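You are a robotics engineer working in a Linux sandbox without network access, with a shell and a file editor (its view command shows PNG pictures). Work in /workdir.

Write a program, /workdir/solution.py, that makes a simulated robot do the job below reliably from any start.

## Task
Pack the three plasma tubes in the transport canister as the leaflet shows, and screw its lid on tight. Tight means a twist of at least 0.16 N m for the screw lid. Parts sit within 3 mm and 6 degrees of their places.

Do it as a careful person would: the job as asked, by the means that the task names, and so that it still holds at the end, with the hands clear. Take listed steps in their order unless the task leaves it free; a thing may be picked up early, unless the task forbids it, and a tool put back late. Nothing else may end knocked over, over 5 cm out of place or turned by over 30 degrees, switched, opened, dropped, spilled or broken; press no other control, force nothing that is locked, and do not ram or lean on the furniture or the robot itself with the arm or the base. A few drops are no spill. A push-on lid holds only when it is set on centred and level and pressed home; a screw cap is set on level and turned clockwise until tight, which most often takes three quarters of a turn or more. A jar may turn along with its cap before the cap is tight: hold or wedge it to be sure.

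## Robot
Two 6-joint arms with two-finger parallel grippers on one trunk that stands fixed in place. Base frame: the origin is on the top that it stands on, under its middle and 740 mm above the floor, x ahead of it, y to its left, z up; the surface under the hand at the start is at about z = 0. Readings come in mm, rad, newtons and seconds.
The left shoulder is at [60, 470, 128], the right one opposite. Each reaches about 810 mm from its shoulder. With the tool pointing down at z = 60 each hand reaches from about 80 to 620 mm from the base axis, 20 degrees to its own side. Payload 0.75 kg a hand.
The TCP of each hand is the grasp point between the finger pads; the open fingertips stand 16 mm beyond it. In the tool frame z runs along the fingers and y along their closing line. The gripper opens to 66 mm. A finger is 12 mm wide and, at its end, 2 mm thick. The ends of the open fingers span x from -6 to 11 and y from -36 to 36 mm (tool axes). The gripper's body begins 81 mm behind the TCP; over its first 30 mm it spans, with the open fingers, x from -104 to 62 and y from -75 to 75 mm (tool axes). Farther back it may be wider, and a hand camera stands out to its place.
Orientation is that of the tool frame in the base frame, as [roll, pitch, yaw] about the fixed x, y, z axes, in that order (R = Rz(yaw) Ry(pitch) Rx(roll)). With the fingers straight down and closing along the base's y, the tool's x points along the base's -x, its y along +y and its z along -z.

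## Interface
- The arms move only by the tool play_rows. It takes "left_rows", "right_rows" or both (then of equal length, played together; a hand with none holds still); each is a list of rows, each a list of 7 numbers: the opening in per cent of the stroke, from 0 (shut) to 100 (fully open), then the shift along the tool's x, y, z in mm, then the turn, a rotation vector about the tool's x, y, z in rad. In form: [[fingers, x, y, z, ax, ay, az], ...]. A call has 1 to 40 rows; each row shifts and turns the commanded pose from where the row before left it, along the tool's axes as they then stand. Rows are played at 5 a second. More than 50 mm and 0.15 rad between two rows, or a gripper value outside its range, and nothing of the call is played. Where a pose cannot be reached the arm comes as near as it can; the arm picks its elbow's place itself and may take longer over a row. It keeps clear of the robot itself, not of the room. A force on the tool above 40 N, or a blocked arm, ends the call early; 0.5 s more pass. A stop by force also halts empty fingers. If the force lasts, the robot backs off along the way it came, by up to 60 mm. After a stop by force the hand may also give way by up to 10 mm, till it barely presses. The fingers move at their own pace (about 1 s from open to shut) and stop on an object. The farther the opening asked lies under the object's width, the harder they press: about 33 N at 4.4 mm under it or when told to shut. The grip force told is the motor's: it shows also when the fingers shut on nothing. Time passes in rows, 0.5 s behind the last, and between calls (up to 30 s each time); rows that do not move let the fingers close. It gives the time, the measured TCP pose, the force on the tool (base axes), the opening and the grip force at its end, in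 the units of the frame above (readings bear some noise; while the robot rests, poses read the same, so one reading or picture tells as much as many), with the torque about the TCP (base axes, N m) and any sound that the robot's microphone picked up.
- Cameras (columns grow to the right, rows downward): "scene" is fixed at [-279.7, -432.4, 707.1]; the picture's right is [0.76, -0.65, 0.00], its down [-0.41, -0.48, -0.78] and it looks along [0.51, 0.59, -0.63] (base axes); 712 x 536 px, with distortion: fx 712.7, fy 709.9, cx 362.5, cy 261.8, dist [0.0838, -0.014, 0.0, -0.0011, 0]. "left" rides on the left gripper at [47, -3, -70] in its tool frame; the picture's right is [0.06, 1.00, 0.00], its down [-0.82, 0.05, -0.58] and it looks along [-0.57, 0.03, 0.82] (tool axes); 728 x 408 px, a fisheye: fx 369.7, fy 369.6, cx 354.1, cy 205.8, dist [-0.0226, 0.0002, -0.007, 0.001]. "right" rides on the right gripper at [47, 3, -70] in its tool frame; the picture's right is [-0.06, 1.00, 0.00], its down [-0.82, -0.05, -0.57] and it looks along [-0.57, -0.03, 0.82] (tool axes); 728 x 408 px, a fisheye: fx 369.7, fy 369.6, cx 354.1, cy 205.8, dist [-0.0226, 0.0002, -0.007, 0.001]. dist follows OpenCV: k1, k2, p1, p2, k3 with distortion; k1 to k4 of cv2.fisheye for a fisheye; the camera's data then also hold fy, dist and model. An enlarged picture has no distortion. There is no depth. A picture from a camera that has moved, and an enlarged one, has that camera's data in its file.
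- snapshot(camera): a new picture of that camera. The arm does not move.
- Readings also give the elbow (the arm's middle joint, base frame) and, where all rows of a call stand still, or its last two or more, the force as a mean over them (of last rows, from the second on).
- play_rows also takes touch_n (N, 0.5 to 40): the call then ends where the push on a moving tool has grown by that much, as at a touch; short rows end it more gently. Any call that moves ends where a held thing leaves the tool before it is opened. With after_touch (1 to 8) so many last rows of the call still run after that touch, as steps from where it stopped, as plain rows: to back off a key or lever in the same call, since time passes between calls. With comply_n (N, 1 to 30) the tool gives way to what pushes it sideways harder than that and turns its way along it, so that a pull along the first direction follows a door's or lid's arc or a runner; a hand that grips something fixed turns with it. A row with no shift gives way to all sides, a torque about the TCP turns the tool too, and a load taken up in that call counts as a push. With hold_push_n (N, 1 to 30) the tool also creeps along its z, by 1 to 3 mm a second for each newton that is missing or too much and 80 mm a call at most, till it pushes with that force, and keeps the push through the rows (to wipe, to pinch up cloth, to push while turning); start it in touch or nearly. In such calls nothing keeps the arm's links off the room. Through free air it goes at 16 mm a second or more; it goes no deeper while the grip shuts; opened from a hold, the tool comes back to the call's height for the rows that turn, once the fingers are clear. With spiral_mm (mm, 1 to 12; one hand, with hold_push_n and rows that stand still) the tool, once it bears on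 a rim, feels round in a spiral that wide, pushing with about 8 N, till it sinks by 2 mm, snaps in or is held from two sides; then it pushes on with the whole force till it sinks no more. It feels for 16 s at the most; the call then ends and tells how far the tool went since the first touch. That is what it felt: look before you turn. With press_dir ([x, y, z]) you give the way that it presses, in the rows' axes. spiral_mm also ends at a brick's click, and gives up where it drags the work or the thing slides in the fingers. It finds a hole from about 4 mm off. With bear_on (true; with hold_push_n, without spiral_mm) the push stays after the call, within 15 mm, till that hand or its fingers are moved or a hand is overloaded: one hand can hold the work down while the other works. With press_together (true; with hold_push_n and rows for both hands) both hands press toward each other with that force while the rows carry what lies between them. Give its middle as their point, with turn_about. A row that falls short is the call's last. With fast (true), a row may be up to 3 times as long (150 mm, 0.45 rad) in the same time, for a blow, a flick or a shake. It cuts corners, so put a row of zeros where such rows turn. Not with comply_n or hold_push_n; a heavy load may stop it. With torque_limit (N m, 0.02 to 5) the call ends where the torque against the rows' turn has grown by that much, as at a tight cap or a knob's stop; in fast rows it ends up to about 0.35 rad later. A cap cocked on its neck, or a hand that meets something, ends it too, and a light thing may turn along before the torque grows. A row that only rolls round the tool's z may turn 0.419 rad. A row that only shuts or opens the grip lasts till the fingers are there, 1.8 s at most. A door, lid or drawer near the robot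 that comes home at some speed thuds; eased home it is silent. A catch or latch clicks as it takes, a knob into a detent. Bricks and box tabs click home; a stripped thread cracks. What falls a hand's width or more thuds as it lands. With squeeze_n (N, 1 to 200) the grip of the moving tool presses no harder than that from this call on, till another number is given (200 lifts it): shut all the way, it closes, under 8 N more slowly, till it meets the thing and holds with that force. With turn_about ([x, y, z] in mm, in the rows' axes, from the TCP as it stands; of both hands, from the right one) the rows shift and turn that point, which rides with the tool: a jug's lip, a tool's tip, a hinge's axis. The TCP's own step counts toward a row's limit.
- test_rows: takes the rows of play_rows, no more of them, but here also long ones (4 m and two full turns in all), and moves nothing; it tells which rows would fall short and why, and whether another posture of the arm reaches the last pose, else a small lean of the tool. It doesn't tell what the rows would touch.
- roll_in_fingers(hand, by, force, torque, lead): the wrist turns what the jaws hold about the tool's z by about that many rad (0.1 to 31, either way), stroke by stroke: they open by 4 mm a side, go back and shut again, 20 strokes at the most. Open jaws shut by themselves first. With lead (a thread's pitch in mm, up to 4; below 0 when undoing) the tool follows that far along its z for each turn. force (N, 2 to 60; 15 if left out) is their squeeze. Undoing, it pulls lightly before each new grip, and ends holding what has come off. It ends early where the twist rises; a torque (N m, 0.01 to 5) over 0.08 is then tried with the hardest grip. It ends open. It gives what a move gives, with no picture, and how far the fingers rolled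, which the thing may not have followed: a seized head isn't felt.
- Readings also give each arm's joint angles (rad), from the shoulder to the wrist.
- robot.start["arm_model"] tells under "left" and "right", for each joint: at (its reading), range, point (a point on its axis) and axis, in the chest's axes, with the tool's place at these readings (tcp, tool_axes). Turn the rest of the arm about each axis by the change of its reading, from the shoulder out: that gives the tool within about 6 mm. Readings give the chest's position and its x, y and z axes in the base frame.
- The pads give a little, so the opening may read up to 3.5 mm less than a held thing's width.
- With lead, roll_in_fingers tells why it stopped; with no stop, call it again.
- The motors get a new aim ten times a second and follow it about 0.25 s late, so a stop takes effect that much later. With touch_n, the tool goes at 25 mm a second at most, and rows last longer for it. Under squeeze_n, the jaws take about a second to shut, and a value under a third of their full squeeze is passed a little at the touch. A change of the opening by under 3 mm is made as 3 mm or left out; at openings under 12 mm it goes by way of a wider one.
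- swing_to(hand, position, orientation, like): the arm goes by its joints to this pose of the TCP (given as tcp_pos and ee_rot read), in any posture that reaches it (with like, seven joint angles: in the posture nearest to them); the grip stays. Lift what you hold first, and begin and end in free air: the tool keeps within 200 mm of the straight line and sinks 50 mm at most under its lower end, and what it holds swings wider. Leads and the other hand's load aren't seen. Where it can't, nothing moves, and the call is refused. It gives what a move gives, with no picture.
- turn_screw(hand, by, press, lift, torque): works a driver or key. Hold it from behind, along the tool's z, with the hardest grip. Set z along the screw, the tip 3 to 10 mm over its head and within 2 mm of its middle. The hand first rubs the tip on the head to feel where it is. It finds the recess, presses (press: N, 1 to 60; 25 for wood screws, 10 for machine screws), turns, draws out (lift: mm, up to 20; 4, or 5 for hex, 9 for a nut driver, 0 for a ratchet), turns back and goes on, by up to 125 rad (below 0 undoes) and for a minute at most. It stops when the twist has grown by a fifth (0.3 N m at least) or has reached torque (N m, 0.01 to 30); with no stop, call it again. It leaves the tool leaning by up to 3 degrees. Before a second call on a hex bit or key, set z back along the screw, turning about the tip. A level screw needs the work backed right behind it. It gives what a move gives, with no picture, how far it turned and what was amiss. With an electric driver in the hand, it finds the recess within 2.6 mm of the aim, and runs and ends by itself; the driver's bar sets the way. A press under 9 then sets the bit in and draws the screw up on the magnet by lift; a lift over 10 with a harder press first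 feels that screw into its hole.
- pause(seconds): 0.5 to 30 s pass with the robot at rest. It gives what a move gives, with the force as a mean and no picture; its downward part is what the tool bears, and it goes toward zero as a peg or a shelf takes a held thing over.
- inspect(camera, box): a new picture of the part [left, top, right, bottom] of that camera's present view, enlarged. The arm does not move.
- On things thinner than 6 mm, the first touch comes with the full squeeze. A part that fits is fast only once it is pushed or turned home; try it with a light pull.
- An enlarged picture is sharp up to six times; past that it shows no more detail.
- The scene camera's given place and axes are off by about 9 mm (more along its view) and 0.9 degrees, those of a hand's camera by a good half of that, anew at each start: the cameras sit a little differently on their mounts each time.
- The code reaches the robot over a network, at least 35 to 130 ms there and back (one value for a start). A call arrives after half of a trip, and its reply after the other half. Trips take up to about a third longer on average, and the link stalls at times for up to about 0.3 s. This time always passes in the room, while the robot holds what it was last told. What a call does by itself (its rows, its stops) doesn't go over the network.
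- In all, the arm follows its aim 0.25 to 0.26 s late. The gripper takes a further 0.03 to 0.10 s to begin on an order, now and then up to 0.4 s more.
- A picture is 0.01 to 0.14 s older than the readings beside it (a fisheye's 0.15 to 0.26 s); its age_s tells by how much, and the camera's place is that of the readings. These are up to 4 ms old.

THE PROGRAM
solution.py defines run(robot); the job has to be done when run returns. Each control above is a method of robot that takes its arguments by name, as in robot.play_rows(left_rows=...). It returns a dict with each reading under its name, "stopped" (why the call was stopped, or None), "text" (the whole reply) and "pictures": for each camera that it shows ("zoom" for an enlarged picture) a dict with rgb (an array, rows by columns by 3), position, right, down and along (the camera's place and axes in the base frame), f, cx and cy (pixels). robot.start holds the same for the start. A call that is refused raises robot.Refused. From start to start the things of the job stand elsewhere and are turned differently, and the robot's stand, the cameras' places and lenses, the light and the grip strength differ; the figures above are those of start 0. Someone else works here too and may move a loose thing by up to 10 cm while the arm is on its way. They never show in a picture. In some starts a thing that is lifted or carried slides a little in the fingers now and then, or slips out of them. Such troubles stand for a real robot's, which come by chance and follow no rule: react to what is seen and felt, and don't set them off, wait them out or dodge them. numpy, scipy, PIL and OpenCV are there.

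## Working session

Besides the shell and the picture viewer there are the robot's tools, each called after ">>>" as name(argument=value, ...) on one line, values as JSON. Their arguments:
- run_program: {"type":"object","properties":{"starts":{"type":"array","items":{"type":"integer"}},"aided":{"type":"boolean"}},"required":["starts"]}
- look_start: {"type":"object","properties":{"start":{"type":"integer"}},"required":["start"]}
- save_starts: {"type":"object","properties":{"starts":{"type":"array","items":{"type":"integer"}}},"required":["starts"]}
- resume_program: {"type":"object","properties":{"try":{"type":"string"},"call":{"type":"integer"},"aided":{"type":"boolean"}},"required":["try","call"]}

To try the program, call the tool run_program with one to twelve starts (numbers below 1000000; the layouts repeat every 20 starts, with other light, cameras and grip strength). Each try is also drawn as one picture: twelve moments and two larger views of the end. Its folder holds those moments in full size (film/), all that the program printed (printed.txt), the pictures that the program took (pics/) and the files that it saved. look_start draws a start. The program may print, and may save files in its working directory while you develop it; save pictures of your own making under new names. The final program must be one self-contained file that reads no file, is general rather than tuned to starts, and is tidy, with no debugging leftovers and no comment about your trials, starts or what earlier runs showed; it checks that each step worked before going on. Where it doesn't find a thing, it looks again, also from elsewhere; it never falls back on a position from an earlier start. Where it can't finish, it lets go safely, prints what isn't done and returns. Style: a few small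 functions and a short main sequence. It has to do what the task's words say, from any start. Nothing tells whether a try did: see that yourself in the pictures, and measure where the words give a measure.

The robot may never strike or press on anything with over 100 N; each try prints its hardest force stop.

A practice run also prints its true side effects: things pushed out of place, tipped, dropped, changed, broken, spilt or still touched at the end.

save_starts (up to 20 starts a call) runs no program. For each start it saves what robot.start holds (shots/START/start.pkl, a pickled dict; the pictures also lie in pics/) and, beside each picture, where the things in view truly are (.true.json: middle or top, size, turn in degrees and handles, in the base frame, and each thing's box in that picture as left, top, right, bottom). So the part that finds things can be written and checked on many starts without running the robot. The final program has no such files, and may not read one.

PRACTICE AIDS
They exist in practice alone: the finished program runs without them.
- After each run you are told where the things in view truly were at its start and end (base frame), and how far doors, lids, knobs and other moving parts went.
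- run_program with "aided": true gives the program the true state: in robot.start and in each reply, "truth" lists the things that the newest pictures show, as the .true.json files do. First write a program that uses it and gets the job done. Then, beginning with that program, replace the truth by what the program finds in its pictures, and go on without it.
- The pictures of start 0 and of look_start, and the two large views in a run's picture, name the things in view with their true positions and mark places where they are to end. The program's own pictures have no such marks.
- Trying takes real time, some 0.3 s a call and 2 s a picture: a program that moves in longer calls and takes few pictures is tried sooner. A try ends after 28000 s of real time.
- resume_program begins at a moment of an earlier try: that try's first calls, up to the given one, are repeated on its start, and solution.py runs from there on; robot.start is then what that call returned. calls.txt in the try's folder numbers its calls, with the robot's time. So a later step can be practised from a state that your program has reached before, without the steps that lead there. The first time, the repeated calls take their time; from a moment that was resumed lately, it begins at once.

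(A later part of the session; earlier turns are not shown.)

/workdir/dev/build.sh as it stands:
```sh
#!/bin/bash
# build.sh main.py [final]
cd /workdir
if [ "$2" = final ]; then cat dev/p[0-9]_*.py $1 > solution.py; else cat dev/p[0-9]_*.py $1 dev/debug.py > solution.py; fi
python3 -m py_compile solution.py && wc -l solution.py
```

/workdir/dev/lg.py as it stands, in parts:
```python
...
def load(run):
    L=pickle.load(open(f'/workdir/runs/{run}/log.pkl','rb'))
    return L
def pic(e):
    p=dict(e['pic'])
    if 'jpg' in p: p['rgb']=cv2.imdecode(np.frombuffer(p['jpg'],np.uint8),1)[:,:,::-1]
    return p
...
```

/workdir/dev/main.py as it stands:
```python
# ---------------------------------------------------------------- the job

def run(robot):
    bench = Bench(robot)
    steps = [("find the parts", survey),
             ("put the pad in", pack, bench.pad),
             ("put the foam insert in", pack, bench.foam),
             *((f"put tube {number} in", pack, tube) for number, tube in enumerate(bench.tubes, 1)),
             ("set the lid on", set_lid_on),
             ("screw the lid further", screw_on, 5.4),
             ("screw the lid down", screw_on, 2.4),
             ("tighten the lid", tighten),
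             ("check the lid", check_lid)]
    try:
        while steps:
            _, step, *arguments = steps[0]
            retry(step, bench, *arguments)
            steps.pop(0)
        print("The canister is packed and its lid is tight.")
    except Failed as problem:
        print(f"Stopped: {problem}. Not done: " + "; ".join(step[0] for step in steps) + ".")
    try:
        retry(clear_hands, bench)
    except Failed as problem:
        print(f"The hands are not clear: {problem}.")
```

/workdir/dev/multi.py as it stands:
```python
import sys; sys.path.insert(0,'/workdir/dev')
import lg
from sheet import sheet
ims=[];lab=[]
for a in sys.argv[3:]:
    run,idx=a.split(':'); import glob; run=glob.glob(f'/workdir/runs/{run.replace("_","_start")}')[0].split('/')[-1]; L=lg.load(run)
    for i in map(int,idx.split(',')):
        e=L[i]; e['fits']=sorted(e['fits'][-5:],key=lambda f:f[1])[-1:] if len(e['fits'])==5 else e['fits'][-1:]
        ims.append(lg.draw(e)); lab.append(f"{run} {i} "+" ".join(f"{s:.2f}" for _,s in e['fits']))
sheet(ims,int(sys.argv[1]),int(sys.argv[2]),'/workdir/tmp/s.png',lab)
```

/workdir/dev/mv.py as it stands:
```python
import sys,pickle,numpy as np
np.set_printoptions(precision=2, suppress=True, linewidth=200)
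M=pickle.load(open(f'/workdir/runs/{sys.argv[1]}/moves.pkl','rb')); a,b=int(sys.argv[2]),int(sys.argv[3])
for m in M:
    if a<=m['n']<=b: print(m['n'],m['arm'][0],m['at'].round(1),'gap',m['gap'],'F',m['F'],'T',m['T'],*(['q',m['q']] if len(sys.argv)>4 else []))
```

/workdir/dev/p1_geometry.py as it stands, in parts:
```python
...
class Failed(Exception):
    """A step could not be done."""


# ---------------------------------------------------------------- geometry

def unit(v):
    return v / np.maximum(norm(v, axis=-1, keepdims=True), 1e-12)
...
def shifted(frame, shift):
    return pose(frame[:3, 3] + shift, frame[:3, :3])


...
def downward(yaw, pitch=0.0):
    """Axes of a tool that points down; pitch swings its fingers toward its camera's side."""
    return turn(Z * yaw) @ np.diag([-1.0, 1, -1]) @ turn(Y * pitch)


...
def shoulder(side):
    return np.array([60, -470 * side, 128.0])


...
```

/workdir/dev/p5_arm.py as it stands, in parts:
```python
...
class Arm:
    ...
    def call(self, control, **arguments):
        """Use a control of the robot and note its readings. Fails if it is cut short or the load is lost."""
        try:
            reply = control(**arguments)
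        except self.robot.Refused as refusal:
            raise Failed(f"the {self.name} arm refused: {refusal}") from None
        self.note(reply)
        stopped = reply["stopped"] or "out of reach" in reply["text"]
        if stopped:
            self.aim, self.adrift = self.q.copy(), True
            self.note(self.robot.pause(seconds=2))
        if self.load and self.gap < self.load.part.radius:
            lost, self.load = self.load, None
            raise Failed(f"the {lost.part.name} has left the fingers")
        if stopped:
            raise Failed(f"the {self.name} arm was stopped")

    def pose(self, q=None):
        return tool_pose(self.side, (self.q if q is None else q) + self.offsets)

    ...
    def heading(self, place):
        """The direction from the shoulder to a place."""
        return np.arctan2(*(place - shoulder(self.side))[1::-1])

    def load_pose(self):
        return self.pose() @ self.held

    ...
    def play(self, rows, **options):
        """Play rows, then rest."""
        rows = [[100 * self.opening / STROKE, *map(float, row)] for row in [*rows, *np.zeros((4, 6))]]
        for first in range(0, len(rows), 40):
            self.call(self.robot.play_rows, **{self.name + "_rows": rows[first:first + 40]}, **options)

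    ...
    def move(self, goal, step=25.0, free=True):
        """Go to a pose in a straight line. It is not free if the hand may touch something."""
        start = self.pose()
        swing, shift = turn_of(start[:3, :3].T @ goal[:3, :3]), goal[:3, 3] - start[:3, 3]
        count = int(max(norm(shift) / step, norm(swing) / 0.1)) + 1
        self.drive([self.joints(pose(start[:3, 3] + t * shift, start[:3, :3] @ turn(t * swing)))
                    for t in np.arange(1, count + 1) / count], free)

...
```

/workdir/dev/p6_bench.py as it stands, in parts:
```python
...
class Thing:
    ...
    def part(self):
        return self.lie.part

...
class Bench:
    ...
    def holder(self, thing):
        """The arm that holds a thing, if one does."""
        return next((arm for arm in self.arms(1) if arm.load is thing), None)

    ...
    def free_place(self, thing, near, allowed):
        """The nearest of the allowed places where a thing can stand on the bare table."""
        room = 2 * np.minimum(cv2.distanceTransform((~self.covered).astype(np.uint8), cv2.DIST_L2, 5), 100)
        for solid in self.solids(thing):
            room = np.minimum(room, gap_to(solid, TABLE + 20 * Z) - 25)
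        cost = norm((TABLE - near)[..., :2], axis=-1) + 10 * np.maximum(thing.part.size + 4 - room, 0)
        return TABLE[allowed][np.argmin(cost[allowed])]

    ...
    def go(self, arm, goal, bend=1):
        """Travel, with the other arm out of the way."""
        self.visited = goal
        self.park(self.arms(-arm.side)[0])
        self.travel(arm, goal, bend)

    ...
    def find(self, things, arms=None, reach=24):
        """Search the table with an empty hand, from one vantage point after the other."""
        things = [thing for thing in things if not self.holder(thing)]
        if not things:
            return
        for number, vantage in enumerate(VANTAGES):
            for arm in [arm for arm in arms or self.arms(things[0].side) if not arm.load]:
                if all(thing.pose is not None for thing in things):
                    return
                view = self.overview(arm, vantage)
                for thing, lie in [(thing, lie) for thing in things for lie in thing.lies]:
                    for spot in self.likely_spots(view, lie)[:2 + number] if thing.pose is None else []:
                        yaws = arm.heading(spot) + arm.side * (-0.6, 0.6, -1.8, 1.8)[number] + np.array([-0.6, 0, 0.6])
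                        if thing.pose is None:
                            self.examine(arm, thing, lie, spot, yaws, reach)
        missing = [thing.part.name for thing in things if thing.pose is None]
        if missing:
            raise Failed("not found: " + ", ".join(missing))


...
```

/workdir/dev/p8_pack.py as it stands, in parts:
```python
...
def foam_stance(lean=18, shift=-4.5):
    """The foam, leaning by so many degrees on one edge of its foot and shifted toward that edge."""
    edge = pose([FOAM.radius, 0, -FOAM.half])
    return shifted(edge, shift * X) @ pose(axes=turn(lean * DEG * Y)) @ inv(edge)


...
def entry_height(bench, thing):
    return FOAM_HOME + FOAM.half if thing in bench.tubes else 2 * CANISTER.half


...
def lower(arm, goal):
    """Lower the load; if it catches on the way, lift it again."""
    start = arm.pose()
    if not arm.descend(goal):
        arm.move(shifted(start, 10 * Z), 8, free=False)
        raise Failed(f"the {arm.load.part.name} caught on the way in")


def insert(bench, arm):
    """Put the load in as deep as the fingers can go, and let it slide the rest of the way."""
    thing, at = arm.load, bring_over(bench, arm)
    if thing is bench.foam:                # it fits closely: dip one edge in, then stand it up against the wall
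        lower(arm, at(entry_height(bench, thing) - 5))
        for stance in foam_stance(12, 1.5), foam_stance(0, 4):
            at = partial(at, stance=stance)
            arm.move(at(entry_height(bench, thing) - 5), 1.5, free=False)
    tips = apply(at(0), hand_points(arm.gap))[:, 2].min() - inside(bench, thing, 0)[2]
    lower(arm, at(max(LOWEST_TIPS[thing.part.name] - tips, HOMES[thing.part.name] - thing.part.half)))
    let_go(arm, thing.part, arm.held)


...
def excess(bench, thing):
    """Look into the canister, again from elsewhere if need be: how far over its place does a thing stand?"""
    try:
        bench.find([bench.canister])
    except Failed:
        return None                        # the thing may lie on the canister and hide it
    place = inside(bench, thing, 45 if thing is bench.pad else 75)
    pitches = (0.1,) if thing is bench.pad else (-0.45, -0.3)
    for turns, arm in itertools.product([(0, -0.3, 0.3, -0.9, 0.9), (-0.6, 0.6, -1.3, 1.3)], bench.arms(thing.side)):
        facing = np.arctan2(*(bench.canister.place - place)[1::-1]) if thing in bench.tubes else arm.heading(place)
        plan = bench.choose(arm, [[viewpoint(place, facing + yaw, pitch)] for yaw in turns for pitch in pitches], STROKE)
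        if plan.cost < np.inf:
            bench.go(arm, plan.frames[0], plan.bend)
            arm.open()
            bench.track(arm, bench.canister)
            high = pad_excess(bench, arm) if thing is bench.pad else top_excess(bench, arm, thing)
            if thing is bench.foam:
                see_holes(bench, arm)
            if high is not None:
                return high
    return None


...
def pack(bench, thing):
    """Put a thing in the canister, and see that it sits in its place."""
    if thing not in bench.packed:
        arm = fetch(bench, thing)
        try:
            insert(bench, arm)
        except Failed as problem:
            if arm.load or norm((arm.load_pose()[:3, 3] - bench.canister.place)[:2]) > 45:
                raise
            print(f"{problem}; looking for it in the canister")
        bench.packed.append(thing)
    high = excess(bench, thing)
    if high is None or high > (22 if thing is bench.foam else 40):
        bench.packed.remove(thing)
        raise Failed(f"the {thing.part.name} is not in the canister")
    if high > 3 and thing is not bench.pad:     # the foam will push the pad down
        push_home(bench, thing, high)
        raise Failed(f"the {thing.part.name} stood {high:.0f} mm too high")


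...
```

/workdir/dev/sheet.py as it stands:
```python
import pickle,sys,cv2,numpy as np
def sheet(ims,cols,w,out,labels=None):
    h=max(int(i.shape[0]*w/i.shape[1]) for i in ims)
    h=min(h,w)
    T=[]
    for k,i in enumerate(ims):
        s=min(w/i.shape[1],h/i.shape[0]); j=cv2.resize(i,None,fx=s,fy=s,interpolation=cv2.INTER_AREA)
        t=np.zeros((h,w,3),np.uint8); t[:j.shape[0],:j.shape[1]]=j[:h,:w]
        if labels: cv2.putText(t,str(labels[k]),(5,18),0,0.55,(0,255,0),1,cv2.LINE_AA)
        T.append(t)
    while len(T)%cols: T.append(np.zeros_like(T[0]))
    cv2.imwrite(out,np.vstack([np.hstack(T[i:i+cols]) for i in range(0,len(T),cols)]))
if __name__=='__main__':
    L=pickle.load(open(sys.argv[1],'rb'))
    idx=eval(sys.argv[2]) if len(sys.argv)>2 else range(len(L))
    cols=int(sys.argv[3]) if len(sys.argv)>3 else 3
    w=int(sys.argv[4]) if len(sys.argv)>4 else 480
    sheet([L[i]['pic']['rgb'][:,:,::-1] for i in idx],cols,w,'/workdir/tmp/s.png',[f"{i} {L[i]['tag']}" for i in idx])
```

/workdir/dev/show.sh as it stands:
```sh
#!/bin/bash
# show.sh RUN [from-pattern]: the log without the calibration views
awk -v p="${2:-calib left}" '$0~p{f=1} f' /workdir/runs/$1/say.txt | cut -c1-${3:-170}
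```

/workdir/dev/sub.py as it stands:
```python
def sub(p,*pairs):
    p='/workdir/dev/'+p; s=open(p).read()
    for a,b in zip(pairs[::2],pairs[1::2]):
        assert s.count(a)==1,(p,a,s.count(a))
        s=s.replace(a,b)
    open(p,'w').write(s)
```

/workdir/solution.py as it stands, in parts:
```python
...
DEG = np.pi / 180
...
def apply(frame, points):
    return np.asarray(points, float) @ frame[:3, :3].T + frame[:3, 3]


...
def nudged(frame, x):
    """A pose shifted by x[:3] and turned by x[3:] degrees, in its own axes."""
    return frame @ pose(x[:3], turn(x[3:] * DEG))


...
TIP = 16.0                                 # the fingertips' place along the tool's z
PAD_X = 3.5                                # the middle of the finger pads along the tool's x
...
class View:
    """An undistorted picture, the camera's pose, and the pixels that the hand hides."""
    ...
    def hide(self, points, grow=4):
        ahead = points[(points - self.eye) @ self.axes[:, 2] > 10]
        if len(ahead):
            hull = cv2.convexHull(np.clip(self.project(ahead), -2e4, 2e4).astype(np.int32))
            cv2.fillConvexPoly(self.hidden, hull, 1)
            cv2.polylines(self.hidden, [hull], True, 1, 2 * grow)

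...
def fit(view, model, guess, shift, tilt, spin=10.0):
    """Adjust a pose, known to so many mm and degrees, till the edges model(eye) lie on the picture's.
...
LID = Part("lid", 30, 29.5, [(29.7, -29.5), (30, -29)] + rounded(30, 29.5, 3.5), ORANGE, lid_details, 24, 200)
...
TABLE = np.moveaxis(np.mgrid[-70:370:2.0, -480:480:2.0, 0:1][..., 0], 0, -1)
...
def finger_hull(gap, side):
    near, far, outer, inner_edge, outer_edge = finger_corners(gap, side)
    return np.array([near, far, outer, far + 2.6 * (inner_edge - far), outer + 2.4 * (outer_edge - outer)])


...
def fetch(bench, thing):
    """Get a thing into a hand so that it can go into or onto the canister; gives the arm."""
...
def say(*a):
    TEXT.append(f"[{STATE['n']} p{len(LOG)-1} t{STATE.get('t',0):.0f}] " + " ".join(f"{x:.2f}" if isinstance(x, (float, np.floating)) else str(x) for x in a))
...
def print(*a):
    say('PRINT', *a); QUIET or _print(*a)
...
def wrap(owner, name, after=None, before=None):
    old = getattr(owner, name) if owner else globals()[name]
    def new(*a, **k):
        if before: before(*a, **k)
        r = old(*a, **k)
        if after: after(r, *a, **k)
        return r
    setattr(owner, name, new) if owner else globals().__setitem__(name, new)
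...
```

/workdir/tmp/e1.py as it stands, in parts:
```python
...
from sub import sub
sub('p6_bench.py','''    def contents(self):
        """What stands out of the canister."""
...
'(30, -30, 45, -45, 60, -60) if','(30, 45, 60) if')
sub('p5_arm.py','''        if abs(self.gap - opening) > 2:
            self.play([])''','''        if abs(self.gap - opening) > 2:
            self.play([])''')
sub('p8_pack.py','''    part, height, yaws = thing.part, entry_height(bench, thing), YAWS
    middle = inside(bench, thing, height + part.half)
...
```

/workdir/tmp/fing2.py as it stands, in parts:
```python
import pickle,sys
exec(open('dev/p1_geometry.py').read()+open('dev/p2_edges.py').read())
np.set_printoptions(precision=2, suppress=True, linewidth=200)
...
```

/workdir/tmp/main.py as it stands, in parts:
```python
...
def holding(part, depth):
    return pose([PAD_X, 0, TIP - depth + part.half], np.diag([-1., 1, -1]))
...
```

```bash
cd /workdir/dev; python3 - <<'EOF'
from sub import sub
sub('p8_pack.py',
'''        lower(arm, at(entry_height(bench, thing) - 5))
        for stance in foam_stance(12, 1.5), foam_stance(0, 4):
            at = partial(at, stance=stance)
            arm.move(at(entry_height(bench, thing) - 5), 1.5, free=False)
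''',
'''        dipped = entry_height(bench, thing) - 6.5
        lower(arm, at(dipped))
        for stance in foam_stance(13, 1), foam_stance(0, 4):
            at = partial(at, stance=stance)
            arm.move(at(dipped), 1.5, free=False)
''',
'''        arm = fetch(bench, thing)
        try:
            insert(bench, arm)
        except Failed as problem:
            if arm.load or norm((arm.load_pose()[:3, 3] - bench.canister.place)[:2]) > 45:
                raise
            print(f"{problem}; looking for it in the canister")
''',
'''        try:
            insert(bench, fetch(bench, thing))
        except Missing as problem:
            if bench.holder(thing) or thing.pose is not None:
                raise
            print(f"{problem}; looking in the canister")
''',
'''    except Failed:
        return None                        # the thing may''', '''    except Missing:
        return None                        # the thing may''')
sub('p1_geometry.py', '''    """A step could not be done."""
''', '''    """A step could not be done."""


class Missing(Failed):
    """A thing has been lost, or is not found."""
''')
sub('p5_arm.py', 'raise Failed(f"the {lost.part.name} has left', 'raise Missing(f"the {lost.part.name} has left')
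sub('p6_bench.py', 'raise Failed("not found: "', 'raise Missing("not found: "')
EOF
cat > inject2.py <<'EOF'


# ---- development only: let a tube fall on its side once, to practise the recovery
def _inject(robot):
    rng = np.random.default_rng(int(abs(robot.start['left_tcp_pos'][0]) * 10) + SALT)
    plan = dict(skip=rng.integers(0, 3), done=False, n=0)
    def taken(r, bench, arm, thing, *a):
        if thing.part.name != 'tube' or plan['done']: return
        plan['n'] += 1
        if plan['n'] <= plan['skip']: return
        plan['done'] = True
        near = np.array([rng.uniform(80, 230), rng.uniform(-90, 130), 0])
        place = bench.free_place(thing, near, norm((TABLE - shoulder(arm.side))[..., :2], axis=-1) < 480)
        yaw = arm.heading(place) + rng.uniform(-1.5, 1.5)
        bench.go(arm, pose(place + 150 * Z, downward(yaw)))
        arm.move(pose(place + 105 * Z, downward(yaw, rng.choice([-0.5, 0.5]))))
        say('DROP at', arm.load_pose()[:3, 3])
        arm.opening = min(arm.gap + 8, 66); load, arm.load = arm.load, None; arm.play([]); arm.move(shifted(arm.pose(), 40 * Z)); arm.load = load; arm.opening = 0.0; arm.play([])
    wrap(None, 'take', taken)
_run2 = run
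def run(robot):
    _inject(robot); _run2(robot)
EOF
cd ..; dev/build.sh dev/main.py; cat dev/inject2.py >> solution.py; echo "SALT=0" >> solution.py; python3 -m py_compile solution.py
```

```text
1712 solution.py
```

>>> run_program(starts=[21,23,26,27,29,31,32,35], aided=true)

```text
start 21: the program ran to its end; ended at 933 s after 444 calls; force stops 0; side effects: none; picture: runs/043_start21/film.png
truly, at the start (base frame, mm): transport canister middle [171.0, -18.0, 31.0], turned -104.0 degrees; absorbent pad middle [112.0, 268.0, 18.0], turned -95.0 degrees; foam insert middle [234.0, 326.0, 25.0], turned 176.0 degrees; plasma tube middle [105.0, 199.0, 51.0], turned -95.0 degrees; plasma tube middle [145.0, 195.0, 51.0], turned -95.0 degrees; plasma tube middle [185.0, 192.0, 51.0], turned -95.0 degrees; screw lid middle [130.0, -248.0, 41.0], turned -73.0 degrees; canister leaflet middle [383.0, 17.0, 133.0], turned -93.0 degrees; lid board middle [126.0, -206.0, 7.0], turned -117.0 degrees; tube board middle [144.0, 235.0, 19.0], turned -95.0 degrees
truly, at the end (base frame, mm): transport canister middle [164.0, -24.0, 31.0], turned -155.0 degrees; foam insert middle [164.0, -24.0, 45.0], turned 129.0 degrees; plasma tube middle [153.0, -19.0, 61.0], turned -13.0 degrees; screw lid middle [164.0, -24.0, 80.0], turned 69.0 degrees; tube board middle [144.0, 236.0, 19.0], turned -95.0 degrees; lid board middle [126.0, -206.0, 7.0], turned -117.0 degrees; canister leaflet middle [383.0, 17.0, 133.0], turned -93.0 degrees
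the tube has left the fingers; looking in the canister
the tube stood 15 mm too high; trying again
the tube stood 15 mm too high; trying again
the tube is not in the canister; trying again
the foam insert has turned; trying again
the foam insert has turned; trying again
the foam insert has turned; trying again
the foam insert has turned; trying again
The canister is packed and its lid is tight.

start 23: the program ran to its end; ended at 794 s after 359 calls; force stops 0; side effects: none; picture: runs/043_start23/film.png
truly, at the start (base frame, mm): transport canister middle [117.0, -16.0, 31.0], turned -97.0 degrees; absorbent pad middle [20.0, 264.0, 18.0], turned 94.0 degrees; foam insert middle [203.0, 276.0, 30.0], turned 45.0 degrees; plasma tube middle [63.0, 170.0, 51.0], turned -90.0 degrees; plasma tube middle [103.0, 170.0, 51.0], turned -90.0 degrees; plasma tube middle [143.0, 170.0, 51.0], turned -90.0 degrees; screw lid middle [160.0, -145.0, 38.0], turned -35.0 degrees; tube board middle [98.0, 210.0, 19.0], turned -90.0 degrees; canister leaflet middle [399.0, 15.0, 133.0], turned -106.0 degrees
truly, at the end (base frame, mm): transport canister middle [112.0, -16.0, 31.0], turned -149.0 degrees; foam insert middle [112.0, -17.0, 45.0], turned -80.0 degrees; plasma tube middle [119.0, -26.0, 61.0], turned -67.0 degrees; plasma tube middle [116.0, -5.0, 61.0], turned -156.0 degrees; screw lid middle [112.0, -16.0, 80.0], turned 80.0 degrees; tube board middle [98.0, 210.0, 19.0], turned -90.0 degrees; lid board middle [108.0, -186.0, 7.0], turned -123.0 degrees; canister leaflet middle [399.0, 15.0, 133.0], turned -106.0 degrees
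the tube has left the fingers; looking in the canister
the tube is not in the canister; trying again
The canister is packed and its lid is tight.

start 26: the program ran to its end; ended at 824 s after 344 calls; force stops 0; side effects: none; picture: runs/043_start26/film.png
truly, at the start (base frame, mm): transport canister middle [126.0, -59.0, 31.0], turned -69.0 degrees; absorbent pad middle [21.0, 148.0, 18.0], turned -151.0 degrees; foam insert middle [176.0, 287.0, 30.0], turned -25.0 degrees; plasma tube middle [75.0, 129.0, 51.0], turned -76.0 degrees; plasma tube middle [114.0, 138.0, 51.0], turned -76.0 degrees; plasma tube middle [153.0, 148.0, 51.0], turned -76.0 degrees; screw lid middle [93.0, -288.0, 37.0], turned 121.0 degrees; canister leaflet middle [390.0, -60.0, 133.0], turned -102.0 degrees; tube board middle [100.0, 176.0, 19.0], turned -76.0 degrees; lid board middle [146.0, -245.0, 7.0], turned -94.0 degrees
truly, at the end (base frame, mm): transport canister middle [124.0, -42.0, 31.0], turned -69.0 degrees; foam insert middle [123.0, -41.0, 45.0], turned -31.0 degrees; plasma tube middle [75.0, 129.0, 51.0], turned -76.0 degrees; plasma tube middle [135.0, -41.0, 61.0], turned -79.0 degrees; plasma tube middle [182.0, 59.0, 7.0], turned -27.0 degrees; screw lid middle [93.0, -288.0, 37.0], turned 121.0 degrees; lid board middle [146.0, -245.0, 7.0], turned -94.0 degrees; tube board middle [100.0, 176.0, 19.0], turned -76.0 degrees; canister leaflet middle [390.0, -60.0, 133.0], turned -102.0 degrees
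the tube has left the fingers; looking in the canister
the tube stood 15 mm too high; trying again
the tube stood 15 mm too high; trying again
the tube stood 14 mm too high; trying again
the tube stood 14 mm too high; trying again
the tube stood 14 mm too high; trying again
the tube stood 14 mm too high; trying again
the tube stood 15 mm too high; trying again
Stopped: the tube stood 14 mm too high. Not done: put tube 2 in; put tube 3 in; set the lid on; screw the lid further; screw the lid down; tighten the lid; check the lid.

start 27: the program ran to its end; ended at 922 s after 387 calls; force stops 0; side effects: none; picture: runs/043_start27/film.png
truly, at the start (base frame, mm): transport canister middle [150.0, -119.0, 31.0], turned -106.0 degrees; absorbent pad middle [67.0, 121.0, 18.0], turned 168.0 degrees; foam insert middle [247.0, 203.0, 25.0], turned -126.0 degrees; plasma tube middle [108.0, 73.0, 51.0], turned -92.0 degrees; plasma tube middle [148.0, 72.0, 51.0], turned -92.0 degrees; plasma tube middle [188.0, 70.0, 51.0], turned -92.0 degrees; screw lid middle [94.0, -244.0, 35.0], turned 95.0 degrees; canister leaflet middle [413.0, -137.0, 133.0], turned -104.0 degrees; tube board middle [144.0, 112.0, 19.0], turned -92.0 degrees; lid board middle [161.0, -302.0, 7.0], turned -96.0 degrees
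truly, at the end (base frame, mm): transport canister middle [142.0, -41.0, 31.0], turned -107.0 degrees; absorbent pad middle [143.0, -41.0, 12.0], turned 177.0 degrees; foam insert middle [142.0, -41.0, 45.0], turned -107.0 degrees; plasma tube middle [150.0, -32.0, 61.0], turned -99.0 degrees; plasma tube middle [33.0, -64.0, 7.0], turned 87.0 degrees; plasma tube middle [188.0, 70.0, 51.0], turned -92.0 degrees; screw lid middle [94.0, -244.0, 35.0], turned 95.0 degrees; lid board middle [161.0, -302.0, 7.0], turned -96.0 degrees; canister leaflet middle [413.0, -137.0, 133.0], turned -104.0 degrees; tube board middle [144.0, 112.0, 19.0], turned -92.0 degrees
the tube has left the fingers; looking in the canister
the tube is not in the canister; trying again
the tube stood 10 mm too high; trying again
the tube stood 11 mm too high; trying again
the tube stood 15 mm too high; trying again
the tube stood 15 mm too high; trying again
the tube stood 11 mm too high; trying again
the tube stood 15 mm too high; trying again
Stopped: the tube stood 10 mm too high. Not done: put tube 2 in; put tube 3 in; set the lid on; screw the lid further; screw the lid down; tighten the lid; check the lid.

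start 29: the program ran to its end; ended at 533 s after 245 calls; force stops 0; side effects: none; picture: runs/043_start29/film.png
truly, at the start (base frame, mm): transport canister middle [193.0, -27.0, 31.0], turned -59.0 degrees; absorbent pad middle [131.0, 274.0, 16.0], turned -120.0 degrees; foam insert middle [206.0, 262.0, 32.0], turned 123.0 degrees; plasma tube middle [55.0, 168.0, 51.0], turned -104.0 degrees; plasma tube middle [94.0, 159.0, 51.0], turned -104.0 degrees; plasma tube middle [133.0, 149.0, 51.0], turned -104.0 degrees; screw lid middle [97.0, -212.0, 35.0], turned 167.0 degrees; canister leaflet middle [411.0, 51.0, 133.0], turned -80.0 degrees; lid board middle [180.0, -197.0, 7.0], turned -118.0 degrees; tube board middle [99.0, 199.0, 19.0], turned -104.0 degrees
truly, at the end (base frame, mm): transport canister middle [193.0, -26.0, 31.0], turned -58.0 degrees; absorbent pad middle [193.0, -26.0, 12.0], turned -169.0 degrees; foam insert middle [193.0, -27.0, 45.0], turned 75.0 degrees; plasma tube middle [55.0, 168.0, 51.0], turned -104.0 degrees; plasma tube middle [205.0, -30.0, 61.0], turned -88.0 degrees; plasma tube middle [136.0, 52.0, 7.0], turned -7.0 degrees; screw lid middle [97.0, -212.0, 35.0], turned 167.0 degrees; lid board middle [180.0, -197.0, 7.0], turned -118.0 degrees; tube board middle [99.0, 199.0, 19.0], turned -104.0 degrees; canister leaflet middle [411.0, 51.0, 133.0], turned -80.0 degrees
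the tube has left the fingers; looking in the canister
the tube stood 16 mm too high; trying again
the tube stood 10 mm too high; trying again
the tube is not in the canister; trying again
no hand gets at the tube; trying again
no hand gets at the tube; trying again
no hand gets at the tube; trying again
no hand gets at the tube; trying again
Stopped: no hand gets at the tube. Not done: put tube 2 in; put tube 3 in; set the lid on; screw the lid further; screw the lid down; tighten the lid; check the lid.

start 31: the program ran to its end; ended at 1142 s after 544 calls; force stops 0; side effects: none; picture: runs/043_start31/film.png
truly, at the start (base frame, mm): transport canister middle [88.0, 46.0, 31.0], turned -89.0 degrees; absorbent pad middle [3.0, 279.0, 18.0], turned -17.0 degrees; foam insert middle [189.0, 349.0, 30.0], turned 161.0 degrees; plasma tube middle [50.0, 220.0, 51.0], turned -90.0 degrees; plasma tube middle [90.0, 220.0, 51.0], turned -90.0 degrees; plasma tube middle [130.0, 220.0, 51.0], turned -90.0 degrees; screw lid middle [66.0, -110.0, 41.0], turned 85.0 degrees; canister leaflet middle [355.0, -45.0, 133.0], turned -84.0 degrees
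truly, at the end (base frame, mm): transport canister middle [108.0, 30.0, 31.0], turned -142.0 degrees; foam insert middle [108.0, 31.0, 45.0], turned 51.0 degrees; plasma tube middle [117.0, 23.0, 61.0], turned 140.0 degrees; screw lid middle [108.0, 30.0, 80.0], turned 173.0 degrees; tube board middle [85.0, 260.0, 19.0], turned -90.0 degrees; lid board middle [33.0, -140.0, 7.0], turned -90.0 degrees; canister leaflet middle [355.0, -45.0, 133.0], turned -84.0 degrees
the tube has left the fingers; looking in the canister
the tube is not in the canister; trying again
the tube does not stay upright; trying again
The canister is packed and its lid is tight.

start 32: the program ran to its end; ended at 626 s after 278 calls; force stops 0; side effects: none; picture: runs/043_start32/film.png
truly, at the start (base frame, mm): transport canister middle [202.0, -77.0, 31.0], turned -88.0 degrees; absorbent pad middle [63.0, 179.0, 18.0], turned -175.0 degrees; foam insert middle [255.0, 224.0, 25.0], turned -41.0 degrees; plasma tube middle [110.0, 120.0, 51.0], turned -91.0 degrees; plasma tube middle [150.0, 120.0, 51.0], turned -91.0 degrees; plasma tube middle [190.0, 119.0, 51.0], turned -91.0 degrees; screw lid middle [171.0, -190.0, 42.0], turned 57.0 degrees; canister leaflet middle [447.0, -103.0, 133.0], turned -85.0 degrees; lid board middle [186.0, -225.0, 7.0], turned -108.0 degrees; tube board middle [145.0, 160.0, 19.0], turned -91.0 degrees
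truly, at the end (base frame, mm): transport canister middle [185.0, -25.0, 31.0], turned -91.0 degrees; foam insert middle [186.0, -24.0, 45.0], turned -42.0 degrees; plasma tube middle [198.0, -27.0, 61.0], turned -78.0 degrees; plasma tube middle [89.0, 37.0, 7.0], turned 66.0 degrees; plasma tube middle [190.0, 119.0, 51.0], turned -91.0 degrees; screw lid middle [173.0, -189.0, 42.0], turned 56.0 degrees; lid board middle [189.0, -225.0, 7.0], turned -110.0 degrees; tube board middle [145.0, 160.0, 19.0], turned -91.0 degrees; canister leaflet middle [447.0, -103.0, 133.0], turned -85.0 degrees
the tube has left the fingers; looking in the canister
the tube stood 16 mm too high; trying again
the tube stood 9 mm too high; trying again
the tube is not in the canister; trying again
no hand gets at the tube; trying again
no hand gets at the tube; trying again
no hand gets at the tube; trying again
no hand gets at the tube; trying again
Stopped: no hand gets at the tube. Not done: put tube 2 in; put tube 3 in; set the lid on; screw the lid further; screw the lid down; tighten the lid; check the lid.

start 35: the program ran to its end; ended at 786 s after 368 calls; force stops 0; side effects: none; picture: runs/043_start35/film.png
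truly, at the start (base frame, mm): transport canister middle [143.0, -28.0, 31.0], turned -81.0 degrees; absorbent pad middle [67.0, 139.0, 15.0], turned 108.0 degrees; foam insert middle [229.0, 290.0, 32.0], turned 111.0 degrees; plasma tube middle [128.0, 165.0, 51.0], turned -92.0 degrees; plasma tube middle [168.0, 164.0, 51.0], turned -92.0 degrees; plasma tube middle [208.0, 162.0, 51.0], turned -92.0 degrees; screw lid middle [247.0, -176.0, 30.0], turned 94.0 degrees; canister leaflet middle [438.0, -18.0, 133.0], turned -80.0 degrees; lid board middle [151.0, -171.0, 7.0], turned -88.0 degrees; tube board middle [164.0, 204.0, 19.0], turned -92.0 degrees
truly, at the end (base frame, mm): transport canister middle [140.0, -31.0, 31.0], turned -84.0 degrees; foam insert middle [140.0, -31.0, 45.0], turned -19.0 degrees; plasma tube middle [153.0, -29.0, 61.0], turned -93.0 degrees; plasma tube middle [132.0, -21.0, 61.0], turned -44.0 degrees; plasma tube middle [137.0, -42.0, 61.0], turned -108.0 degrees; screw lid middle [233.0, -83.0, 30.0], turned -56.0 degrees; tube board middle [164.0, 204.0, 19.0], turned -92.0 degrees; lid board middle [151.0, -171.0, 7.0], turned -88.0 degrees
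the tube has left the fingers; looking in the canister
the tube stood 16 mm too high; trying again
the tube is not in the canister; trying again
the lid is not where it was in the fingers; trying again
the lid is not where it was in the fingers; trying again
the lid is not where it was in the fingers; trying again
the lid is not where it was in the fingers; trying again
the lid is not where it was in the fingers; trying again
the lid is not where it was in the fingers; trying again
the lid is not where it was in the fingers; trying again
Stopped: the lid is not where it was in the fingers. Not done: set the lid on; screw the lid further; screw the lid down; tighten the lid; check the lid.
```

```bash
cd /workdir; dev/show.sh 043_start35 'STEP set_lid_on' 200 | head -60
```

```text
[309 p78 t649] STEP set_lid_on
[314 p79 t667]   see lid [ 242.1 -177.    30.2] ax[1.   0.07 0.01] 0.97 1.00  T[247.0, -176.0, 30.0] t90 y94.0
[317 p79 t674]   gripped right lid gap 58.70 cost 6.17 bend 1 off [ 1.12  1.27 -0.48] q [0.71 0.52 1.71 0.54 1.51 0.43]
[322 p80 t686]   load [3.5 0.  7.2] ax[-0.71  0.   -0.71] 0.42 0.77 gap 58.60
[329 p80 t699]   stood
[334 p81 t708]   see lid [ 239. -267.   29.] ax[-0. -0.  1.] 0.97 1.00  T[244.0, -265.0, 30.0] t0 y90.0
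[337 p81 t714]   gripped right lid gap 58.90 cost 2.04 bend 1 off [-0.49 -0.62  0.2 ] q [ 0.83 -0.09  2.31  0.03  0.9   1.38]
[341 p82 t727]   load [ 3.5  0.  21.5] ax[ 0.  0. -1.] 0.40 0.73 gap 59.00
[341 p82 t727] PRINT the lid is not where it was in the fingers; trying again
[343 p83 t729]   load [ 3.5  0.  21.5] ax[ 0.  0. -1.] 0.38 0.82 gap 59.00
[343 p83 t729] PRINT the lid is not where it was in the fingers; trying again
[345 p84 t734]   load [ 3.5  0.  21.5] ax[ 0.  0. -1.] 0.43 0.84 gap 59.00
[345 p84 t734] PRINT the lid is not where it was in the fingers; trying again
[347 p85 t738]   load [ 3.5  0.  21.5] ax[ 0.  0. -1.] 0.38 0.82 gap 59.00
[347 p85 t738] PRINT the lid is not where it was in the fingers; trying again
[349 p86 t742]   load [ 3.5  0.  21.5] ax[ 0.  0. -1.] 0.40 0.81 gap 59.00
[349 p86 t742] PRINT the lid is not where it was in the fingers; trying again
[351 p87 t746]   load [ 3.5  0.  21.5] ax[ 0.  0. -1.] 0.38 0.82 gap 59.00
[351 p87 t746] PRINT the lid is not where it was in the fingers; trying again
[353 p88 t751]   load [ 3.5  0.  21.5] ax[ 0.  0. -1.] 0.41 0.82 gap 59.00
[353 p88 t751] PRINT the lid is not where it was in the fingers; trying again
[355 p89 t755]   load [ 3.5  0.  21.5] ax[ 0.  0. -1.] 0.38 0.82 gap 59.00
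[355 p89 t755] PRINT Stopped: the lid is not where it was in the fingers. Not done: set the lid on; screw the lid further; screw the lid down; tighten the lid; check the lid.
[355 p89 t755] STEP clear_hands
[358 p90 t761]   load [ 3.5  0.  21.5] ax[ 0.  0. -1.] 0.38 0.82 gap 59.00
[364 p90 t772]   stood
[368 p90 t786] END real 798.56
```

```bash
cd /workdir; python3 dev/multi.py 2 640 043_35:80,82,84,90; grep -E ' load |mount|calib' runs/043_start35/say.txt | cut -c1-150; cat dev/lg.py
```

```text
[0 p-1 t0] STEP find_mount
[3 p0 t6] mount left 1.00
[3 p0 t6] STEP find_mount
[7 p1 t14] mount right 1.00
[7 p1 t14] STEP calibrate
[30 p10 t65] calib right [ 0.   -0.31  0.45 -1.47  1.17 -1.47] [140.65 -28.75  30.07]
[30 p10 t65] STEP calibrate
[53 p19 t120] calib left [ 0.    0.17  0.07 -2.05  2.36  2.93] [138.72 -23.98  29.71]
[96 p32 t216]   load [ 3.1  0.1 12.3] ax[ 0.01  0.   -1.  ] 0.75 0.79 gap 43.00
[122 p37 t265]   load [ 2.5  0.2 29. ] ax[-0.   -0.01 -1.  ] 0.69 0.82 gap 33.30
[155 p43 t324]   load [ 3.6  0.5 41.4] ax[ 0.01 -0.01 -1.  ] 0.74 0.69 gap 14.60
[242 p66 t522]   load [34.8  0.1 10.5] ax[-1.    0.   -0.01] 0.77 0.69 gap 14.60
[264 p68 t570]   load [-24.9   0.1  27.1] ax[ 0.87  0.   -0.5 ] 0.78 0.72 gap 14.60
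[291 p74 t621]   load [ 4.1  0.  43.8] ax[ 0.  0. -1.] 0.60 0.67 gap 14.60
[322 p80 t686]   load [3.5 0.  7.2] ax[-0.71  0.   -0.71] 0.42 0.77 gap 58.60
[341 p82 t727]   load [ 3.5  0.  21.5] ax[ 0.  0. -1.] 0.40 0.73 gap 59.00
[343 p83 t729]   load [ 3.5  0.  21.5] ax[ 0.  0. -1.] 0.38 0.82 gap 59.00
[345 p84 t734]   load [ 3.5  0.  21.5] ax[ 0.  0. -1.] 0.43 0.84 gap 59.00
[347 p85 t738]   load [ 3.5  0.  21.5] ax[ 0.  0. -1.] 0.38 0.82 gap 59.00
[349 p86 t742]   load [ 3.5  0.  21.5] ax[ 0.  0. -1.] 0.40 0.81 gap 59.00
[351 p87 t746]   load [ 3.5  0.  21.5] ax[ 0.  0. -1.] 0.38 0.82 gap 59.00
[353 p88 t751]   load [ 3.5  0.  21.5] ax[ 0.  0. -1.] 0.41 0.82 gap 59.00
[355 p89 t755]   load [ 3.5  0.  21.5] ax[ 0.  0. -1.] 0.38 0.82 gap 59.00
[358 p90 t761]   load [ 3.5  0.  21.5] ax[ 0.  0. -1.] 0.38 0.82 gap 59.00
import pickle,sys,cv2,numpy as np
sys.path.insert(0,'/workdir/dev')
from sheet import sheet
def load(run):
    L=pickle.load(open(f'/workdir/runs/{run}/log.pkl','rb'))
    return L
def pic(e):
    p=dict(e['pic'])
    if 'jpg' in p: p['rgb']=cv2.imdecode(np.frombuffer(p['jpg'],np.uint8),1)[:,:,::-1]
    return p
def draw(e,fits=True,gain=True):
    im=pic(e)['rgb'][:,:,::-1].copy()
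    if gain:
        g=np.clip(170/np.percentile(im,90),1,3); im=np.clip(im*g,0,255).astype(np.uint8)
    if fits:
        for k,(px,sh) in enumerate(e.get('fits',[])[-fits if fits is not True else 0:]):
            c=(0,255,0) if sh>0.6 else (0,0,255)
            for u,v in px:
                if abs(u)<5000 and abs(v)<5000: cv2.circle(im,(int(u*8),int(v*8)),10,c,-1,cv2.LINE_AA,3)
    return im
if __name__=='__main__':
    L=load(sys.argv[1])
    idx=eval(sys.argv[2]) if len(sys.argv)>2 else range(len(L))
    idx=[i for i in idx if i<len(L)]
    cols=int(sys.argv[3]) if len(sys.argv)>3 else 4
    w=int(sys.argv[4]) if len(sys.argv)>4 else 400
    f=int(sys.argv[5]) if len(sys.argv)>5 else True
    sheet([draw(L[i],f) for i in idx],cols,w,'/workdir/tmp/s.png',[f"{i} n{L[i]['n']} {L[i]['cam'][0]} "+" ".join(f"{s:.2f}" for _,s in L[i]['fits'][-4:]) for i in idx])
```

View /workdir/tmp/s.png

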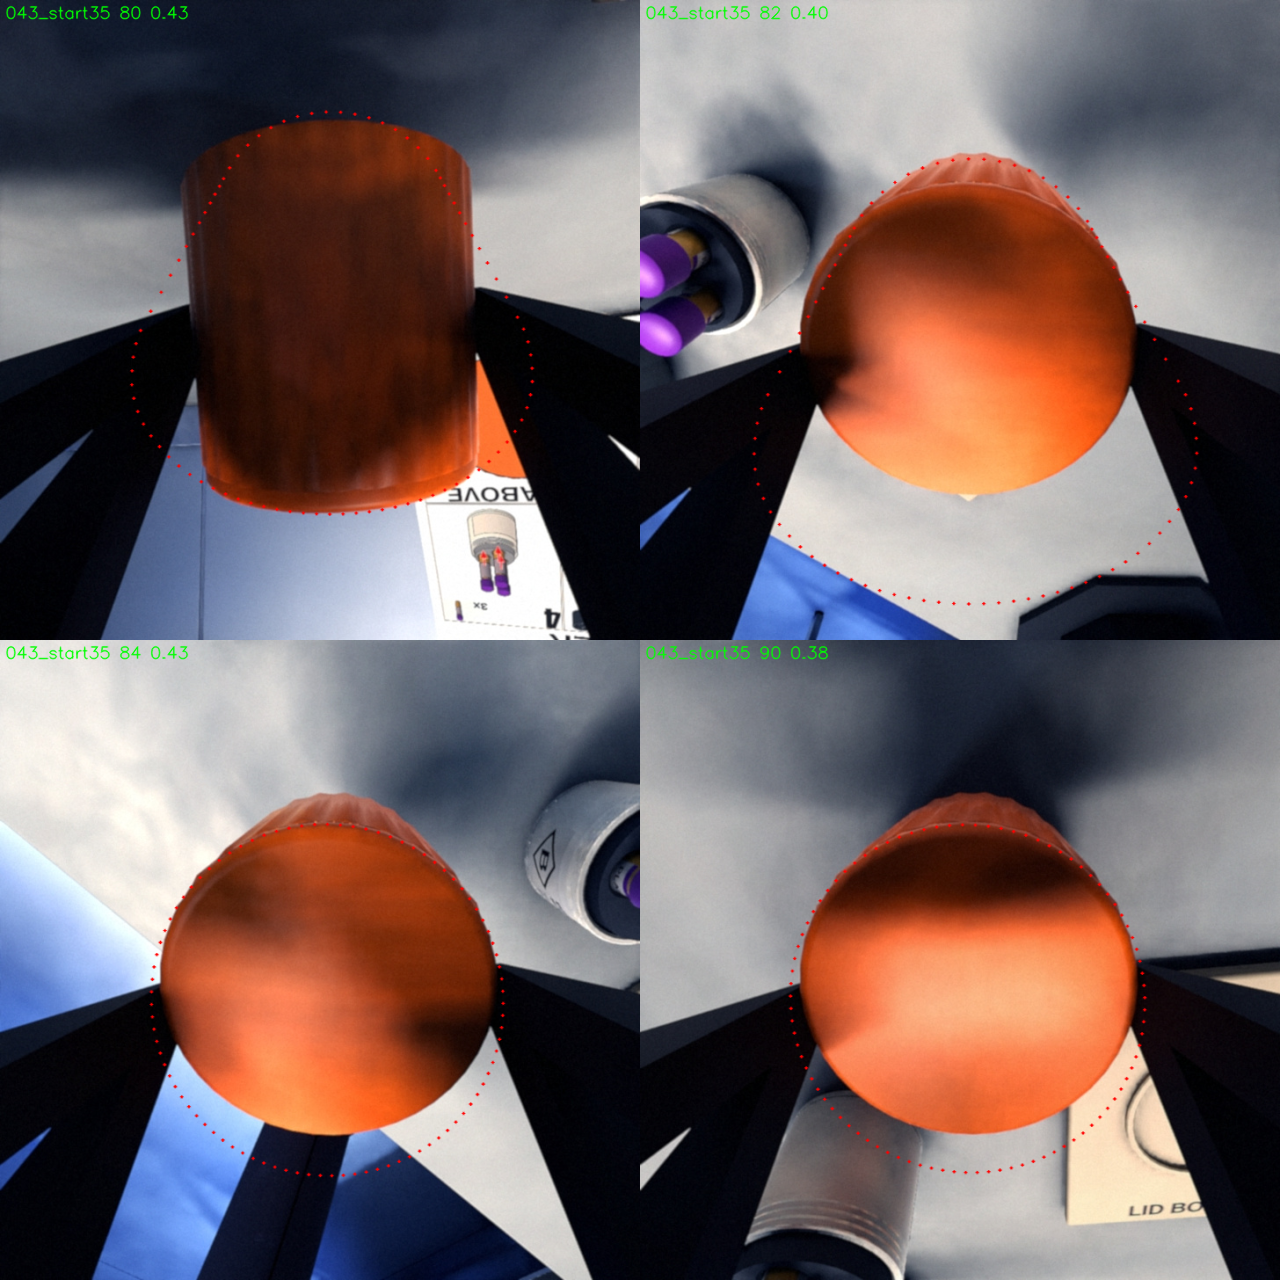

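```bash
cd /workdir; dev/build.sh dev/main.py final >/dev/null; cp solution.py tmp/sol.py; cat > tmp/t35.py <<'EOF'
import sys; sys.path[:0]=['/workdir/dev','/workdir/tmp']
from sol import *
import lg
np.set_printoptions(precision=2, suppress=True)
L=lg.load('043_start35')
for i in 79,80,81,82,84,90:
    e=L[i]; t=[t for t in e['truth'] if t['name']=='screw lid'][0]
    print(i, t, 'tool', e['tool'][:3,3], e['tool'][:3,2], 'in tool', apply(inv(e['tool']), t['centre']))
for i in 80,82,84,90:
    e=L[i]; view=View(lg.pic(e), e['tool']@e['mount'])
    for side in (1,-1): view.hide(apply(e['tool'], finger_hull(e['gap'], side)))
    best=[]
    for drop in range(0,30,4):
        for sw in range(-90,91,10):
            pads=pose([PAD_X,0,TIP-6])
            held=holding(LID) if i>80 else holding(LID,-45*DEG)
            g=e['tool']@nudged(pads,np.r_[0,0,0,0,sw,0])@inv(pads)@shifted(held,drop*Z)
            f=fit(view,LID.edges,g,3,5,1); best.append((f.share,drop,sw,inv(e['tool'])@f.pose))
    best.sort(key=lambda b:-b[0])
    for b in best[:2]: print(i,round(b[0],2),b[1],b[2],b[3][:3,3],b[3][:3,2])
EOF
python3 tmp/t35.py; python3 dev/mv.py 043_start35 314 342
```

```text
79 {'name': 'screw lid', 'centre': [247.0, -176.0, 30.0], 'size': [60.0, 60.0, 59.0], 'yaw': 94.0, 'tilt': 90, 'foot_top_z': [-5.0, 65.0]} tool [ 301.04 -184.23  100.69] [-0.69  0.04 -0.72] in tool [-10.64   3.31  88.66]
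80 {'name': 'screw lid', 'centre': [243.0, -269.0, 54.0], 'size': [60.0, 60.0, 59.0], 'yaw': 90.0, 'tilt': 14, 'foot_top_z': [18.0, 90.0]} tool [ 225.09 -270.84   65.02] [ 0.7  -0.   -0.71] in tool [-4.94  1.94 20.43]
81 {'name': 'screw lid', 'centre': [244.0, -265.0, 30.0], 'size': [60.0, 60.0, 59.0], 'yaw': 90.0, 'tilt': 0, 'foot_top_z': [0.0, 59.0]} tool [ 221.23 -264.3   110.16] [ 0.    0.01 -1.  ] in tool [-20.03  10.35  80.23]
82 {'name': 'screw lid', 'centre': [230.0, -98.0, 141.0], 'size': [60.0, 60.0, 59.0], 'yaw': -7.0, 'tilt': 1, 'foot_top_z': [111.0, 171.0]} tool [ 223.24 -102.16  179.97] [-0.01 -0.   -1.  ] in tool [ 7.82  2.61 38.9 ]
84 {'name': 'screw lid', 'centre': [56.0, 49.0, 140.0], 'size': [60.0, 60.0, 59.0], 'yaw': -7.0, 'tilt': 0, 'foot_top_z': [110.0, 170.0]} tool [ 49.71  45.31 178.78] [-0.  0. -1.] in tool [ 6.94  2.44 38.76]
90 {'name': 'screw lid', 'centre': [232.0, -85.0, 39.0], 'size': [60.0, 60.0, 59.0], 'yaw': -56.0, 'tilt': 1, 'foot_top_z': [9.0, 70.0]} tool [225.2  -86.26  78.68] [-0.   -0.01 -1.  ] in tool [ 6.83 -1.46 39.67]
80 0.9 0 20 [-0.92 -0.05 16.96] [-0.85  0.   -0.52]
80 0.89 0 30 [-0.89 -0.06 16.99] [-0.86  0.   -0.52]
82 0.94 8 10 [ 3.43 -0.01 39.43] [-0.   -0.01 -1.  ]
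82 0.94 12 20 [ 3.43 -0.02 39.43] [-0.01 -0.   -1.  ]
84 0.93 8 10 [ 3.47  0.02 39.48] [-0.   -0.01 -1.  ]
84 0.93 12 20 [ 3.47  0.01 39.49] [-0.   -0.01 -1.  ]
90 0.93 12 10 [ 3.5  -0.08 39.36] [-0.01 -0.   -1.  ]
90 0.92 12 -10 [ 3.48 -0.06 39.38] [-0.01 -0.   -1.  ]
315 r [ 291.2 -179.1   74.3] gap 65.9 F [1.6, 1.3, 5.1] T [-0.16, -0.25, 0.05]
316 r [ 249.2 -176.1   31.8] gap 65.9 F [3.4, 0.8, 4.4] T [-0.15, 0.17, 0.15]
317 r [ 249.1 -175.8   31.5] gap 58.7 F [2.4, -0.3, 5.5] T [-0.01, -0.18, 0.08]
318 r [ 249.9 -175.1   48.6] gap 58.6 F [-0.3, -0.4, -8.2] T [0.19, -0.28, -0.16]
319 r [ 249.1 -175.4  230.3] gap 58.6 F [-1.4, -0.8, -7.2] T [0.14, -0.29, -0.17]
320 r [ 223.9 -271.3  229.8] gap 58.6 F [0.0, 8.9, 4.0] T [-0.27, 0.08, -0.24]
321 r [ 225.1 -270.8   65. ] gap 58.6 F [-1.9, 2.5, 5.1] T [-0.22, -0.14, -0.23]
323 r [ 225.1 -270.    57. ] gap 58.6 F [-0.2, 1.7, 5.7] T [-0.22, -0.12, -0.23]
324 r [ 225.1 -270.    50.4] gap 58.6 F [-0.3, 3.2, 5.3] T [-0.19, -0.12, -0.2]
325 r [ 225.5 -268.6   46.3] gap 58.6 F [-1.0, 2.4, 9.6] T [-0.24, -0.29, -0.25]
326 r [ 225.8 -267.9   39.5] gap 58.6 F [-2.9, 2.5, 14.1] T [-0.29, -0.17, -0.2]
327 r [ 225.9 -267.9   39.7] gap 58.6 F [-1.1, -1.9, 0.4] T [0.09, -0.19, 0.02]
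328 r [ 225.5 -268.2   39.2] gap 65.9 F [-0.9, -1.8, -1.2] T [-0.07, -0.13, -0.01]
329 r [ 178.2 -267.    83. ] gap 65.9 F [1.8, 0.9, -8.2] T [0.21, 0.13, 0.2]
330 r [ 177.2 -267.   149.6] gap 65.9 F [-1.0, -0.7, -7.1] T [0.16, -0.04, 0.16]
331 r [ 220.5 -264.   149. ] gap 65.9 F [-6.6, -6.2, -3.4] T [-0.28, 0.11, 0.02]
333 r [ 221.2 -264.3  110.2] gap 65.9 F [1.0, 0.0, 6.0] T [-0.22, 0.25, -0.04]
335 r [ 242.5 -269.    82.5] gap 65.9 F [0.3, 2.7, 6.0] T [-0.29, 0.18, 0.0]
336 r [ 241.7 -269.4   51. ] gap 65.9 F [1.3, 1.1, 5.6] T [-0.24, 0.21, -0.01]
337 r [ 241.6 -269.5   50.7] gap 58.9 F [0.5, -0.5, 6.7] T [0.12, -0.02, 0.0]
338 r [ 241.3 -268.8   68.9] gap 58.9 F [-0.4, 0.3, -8.5] T [0.16, -0.22, 0.03]
339 r [ 242.5 -269.2  170.9] gap 59.0 F [0.3, 1.0, -7.5] T [0.24, -0.25, -0.04]
340 r [ 223.2 -102.2  180. ] gap 59.0 F [-4.0, -9.3, -5.4] T [0.21, -0.12, -0.04]
342 r [ 223.5 -102.6  180. ] gap 59.0 F [7.0, 13.0, 2.9] T [-0.23, 0.21, 0.02]
```

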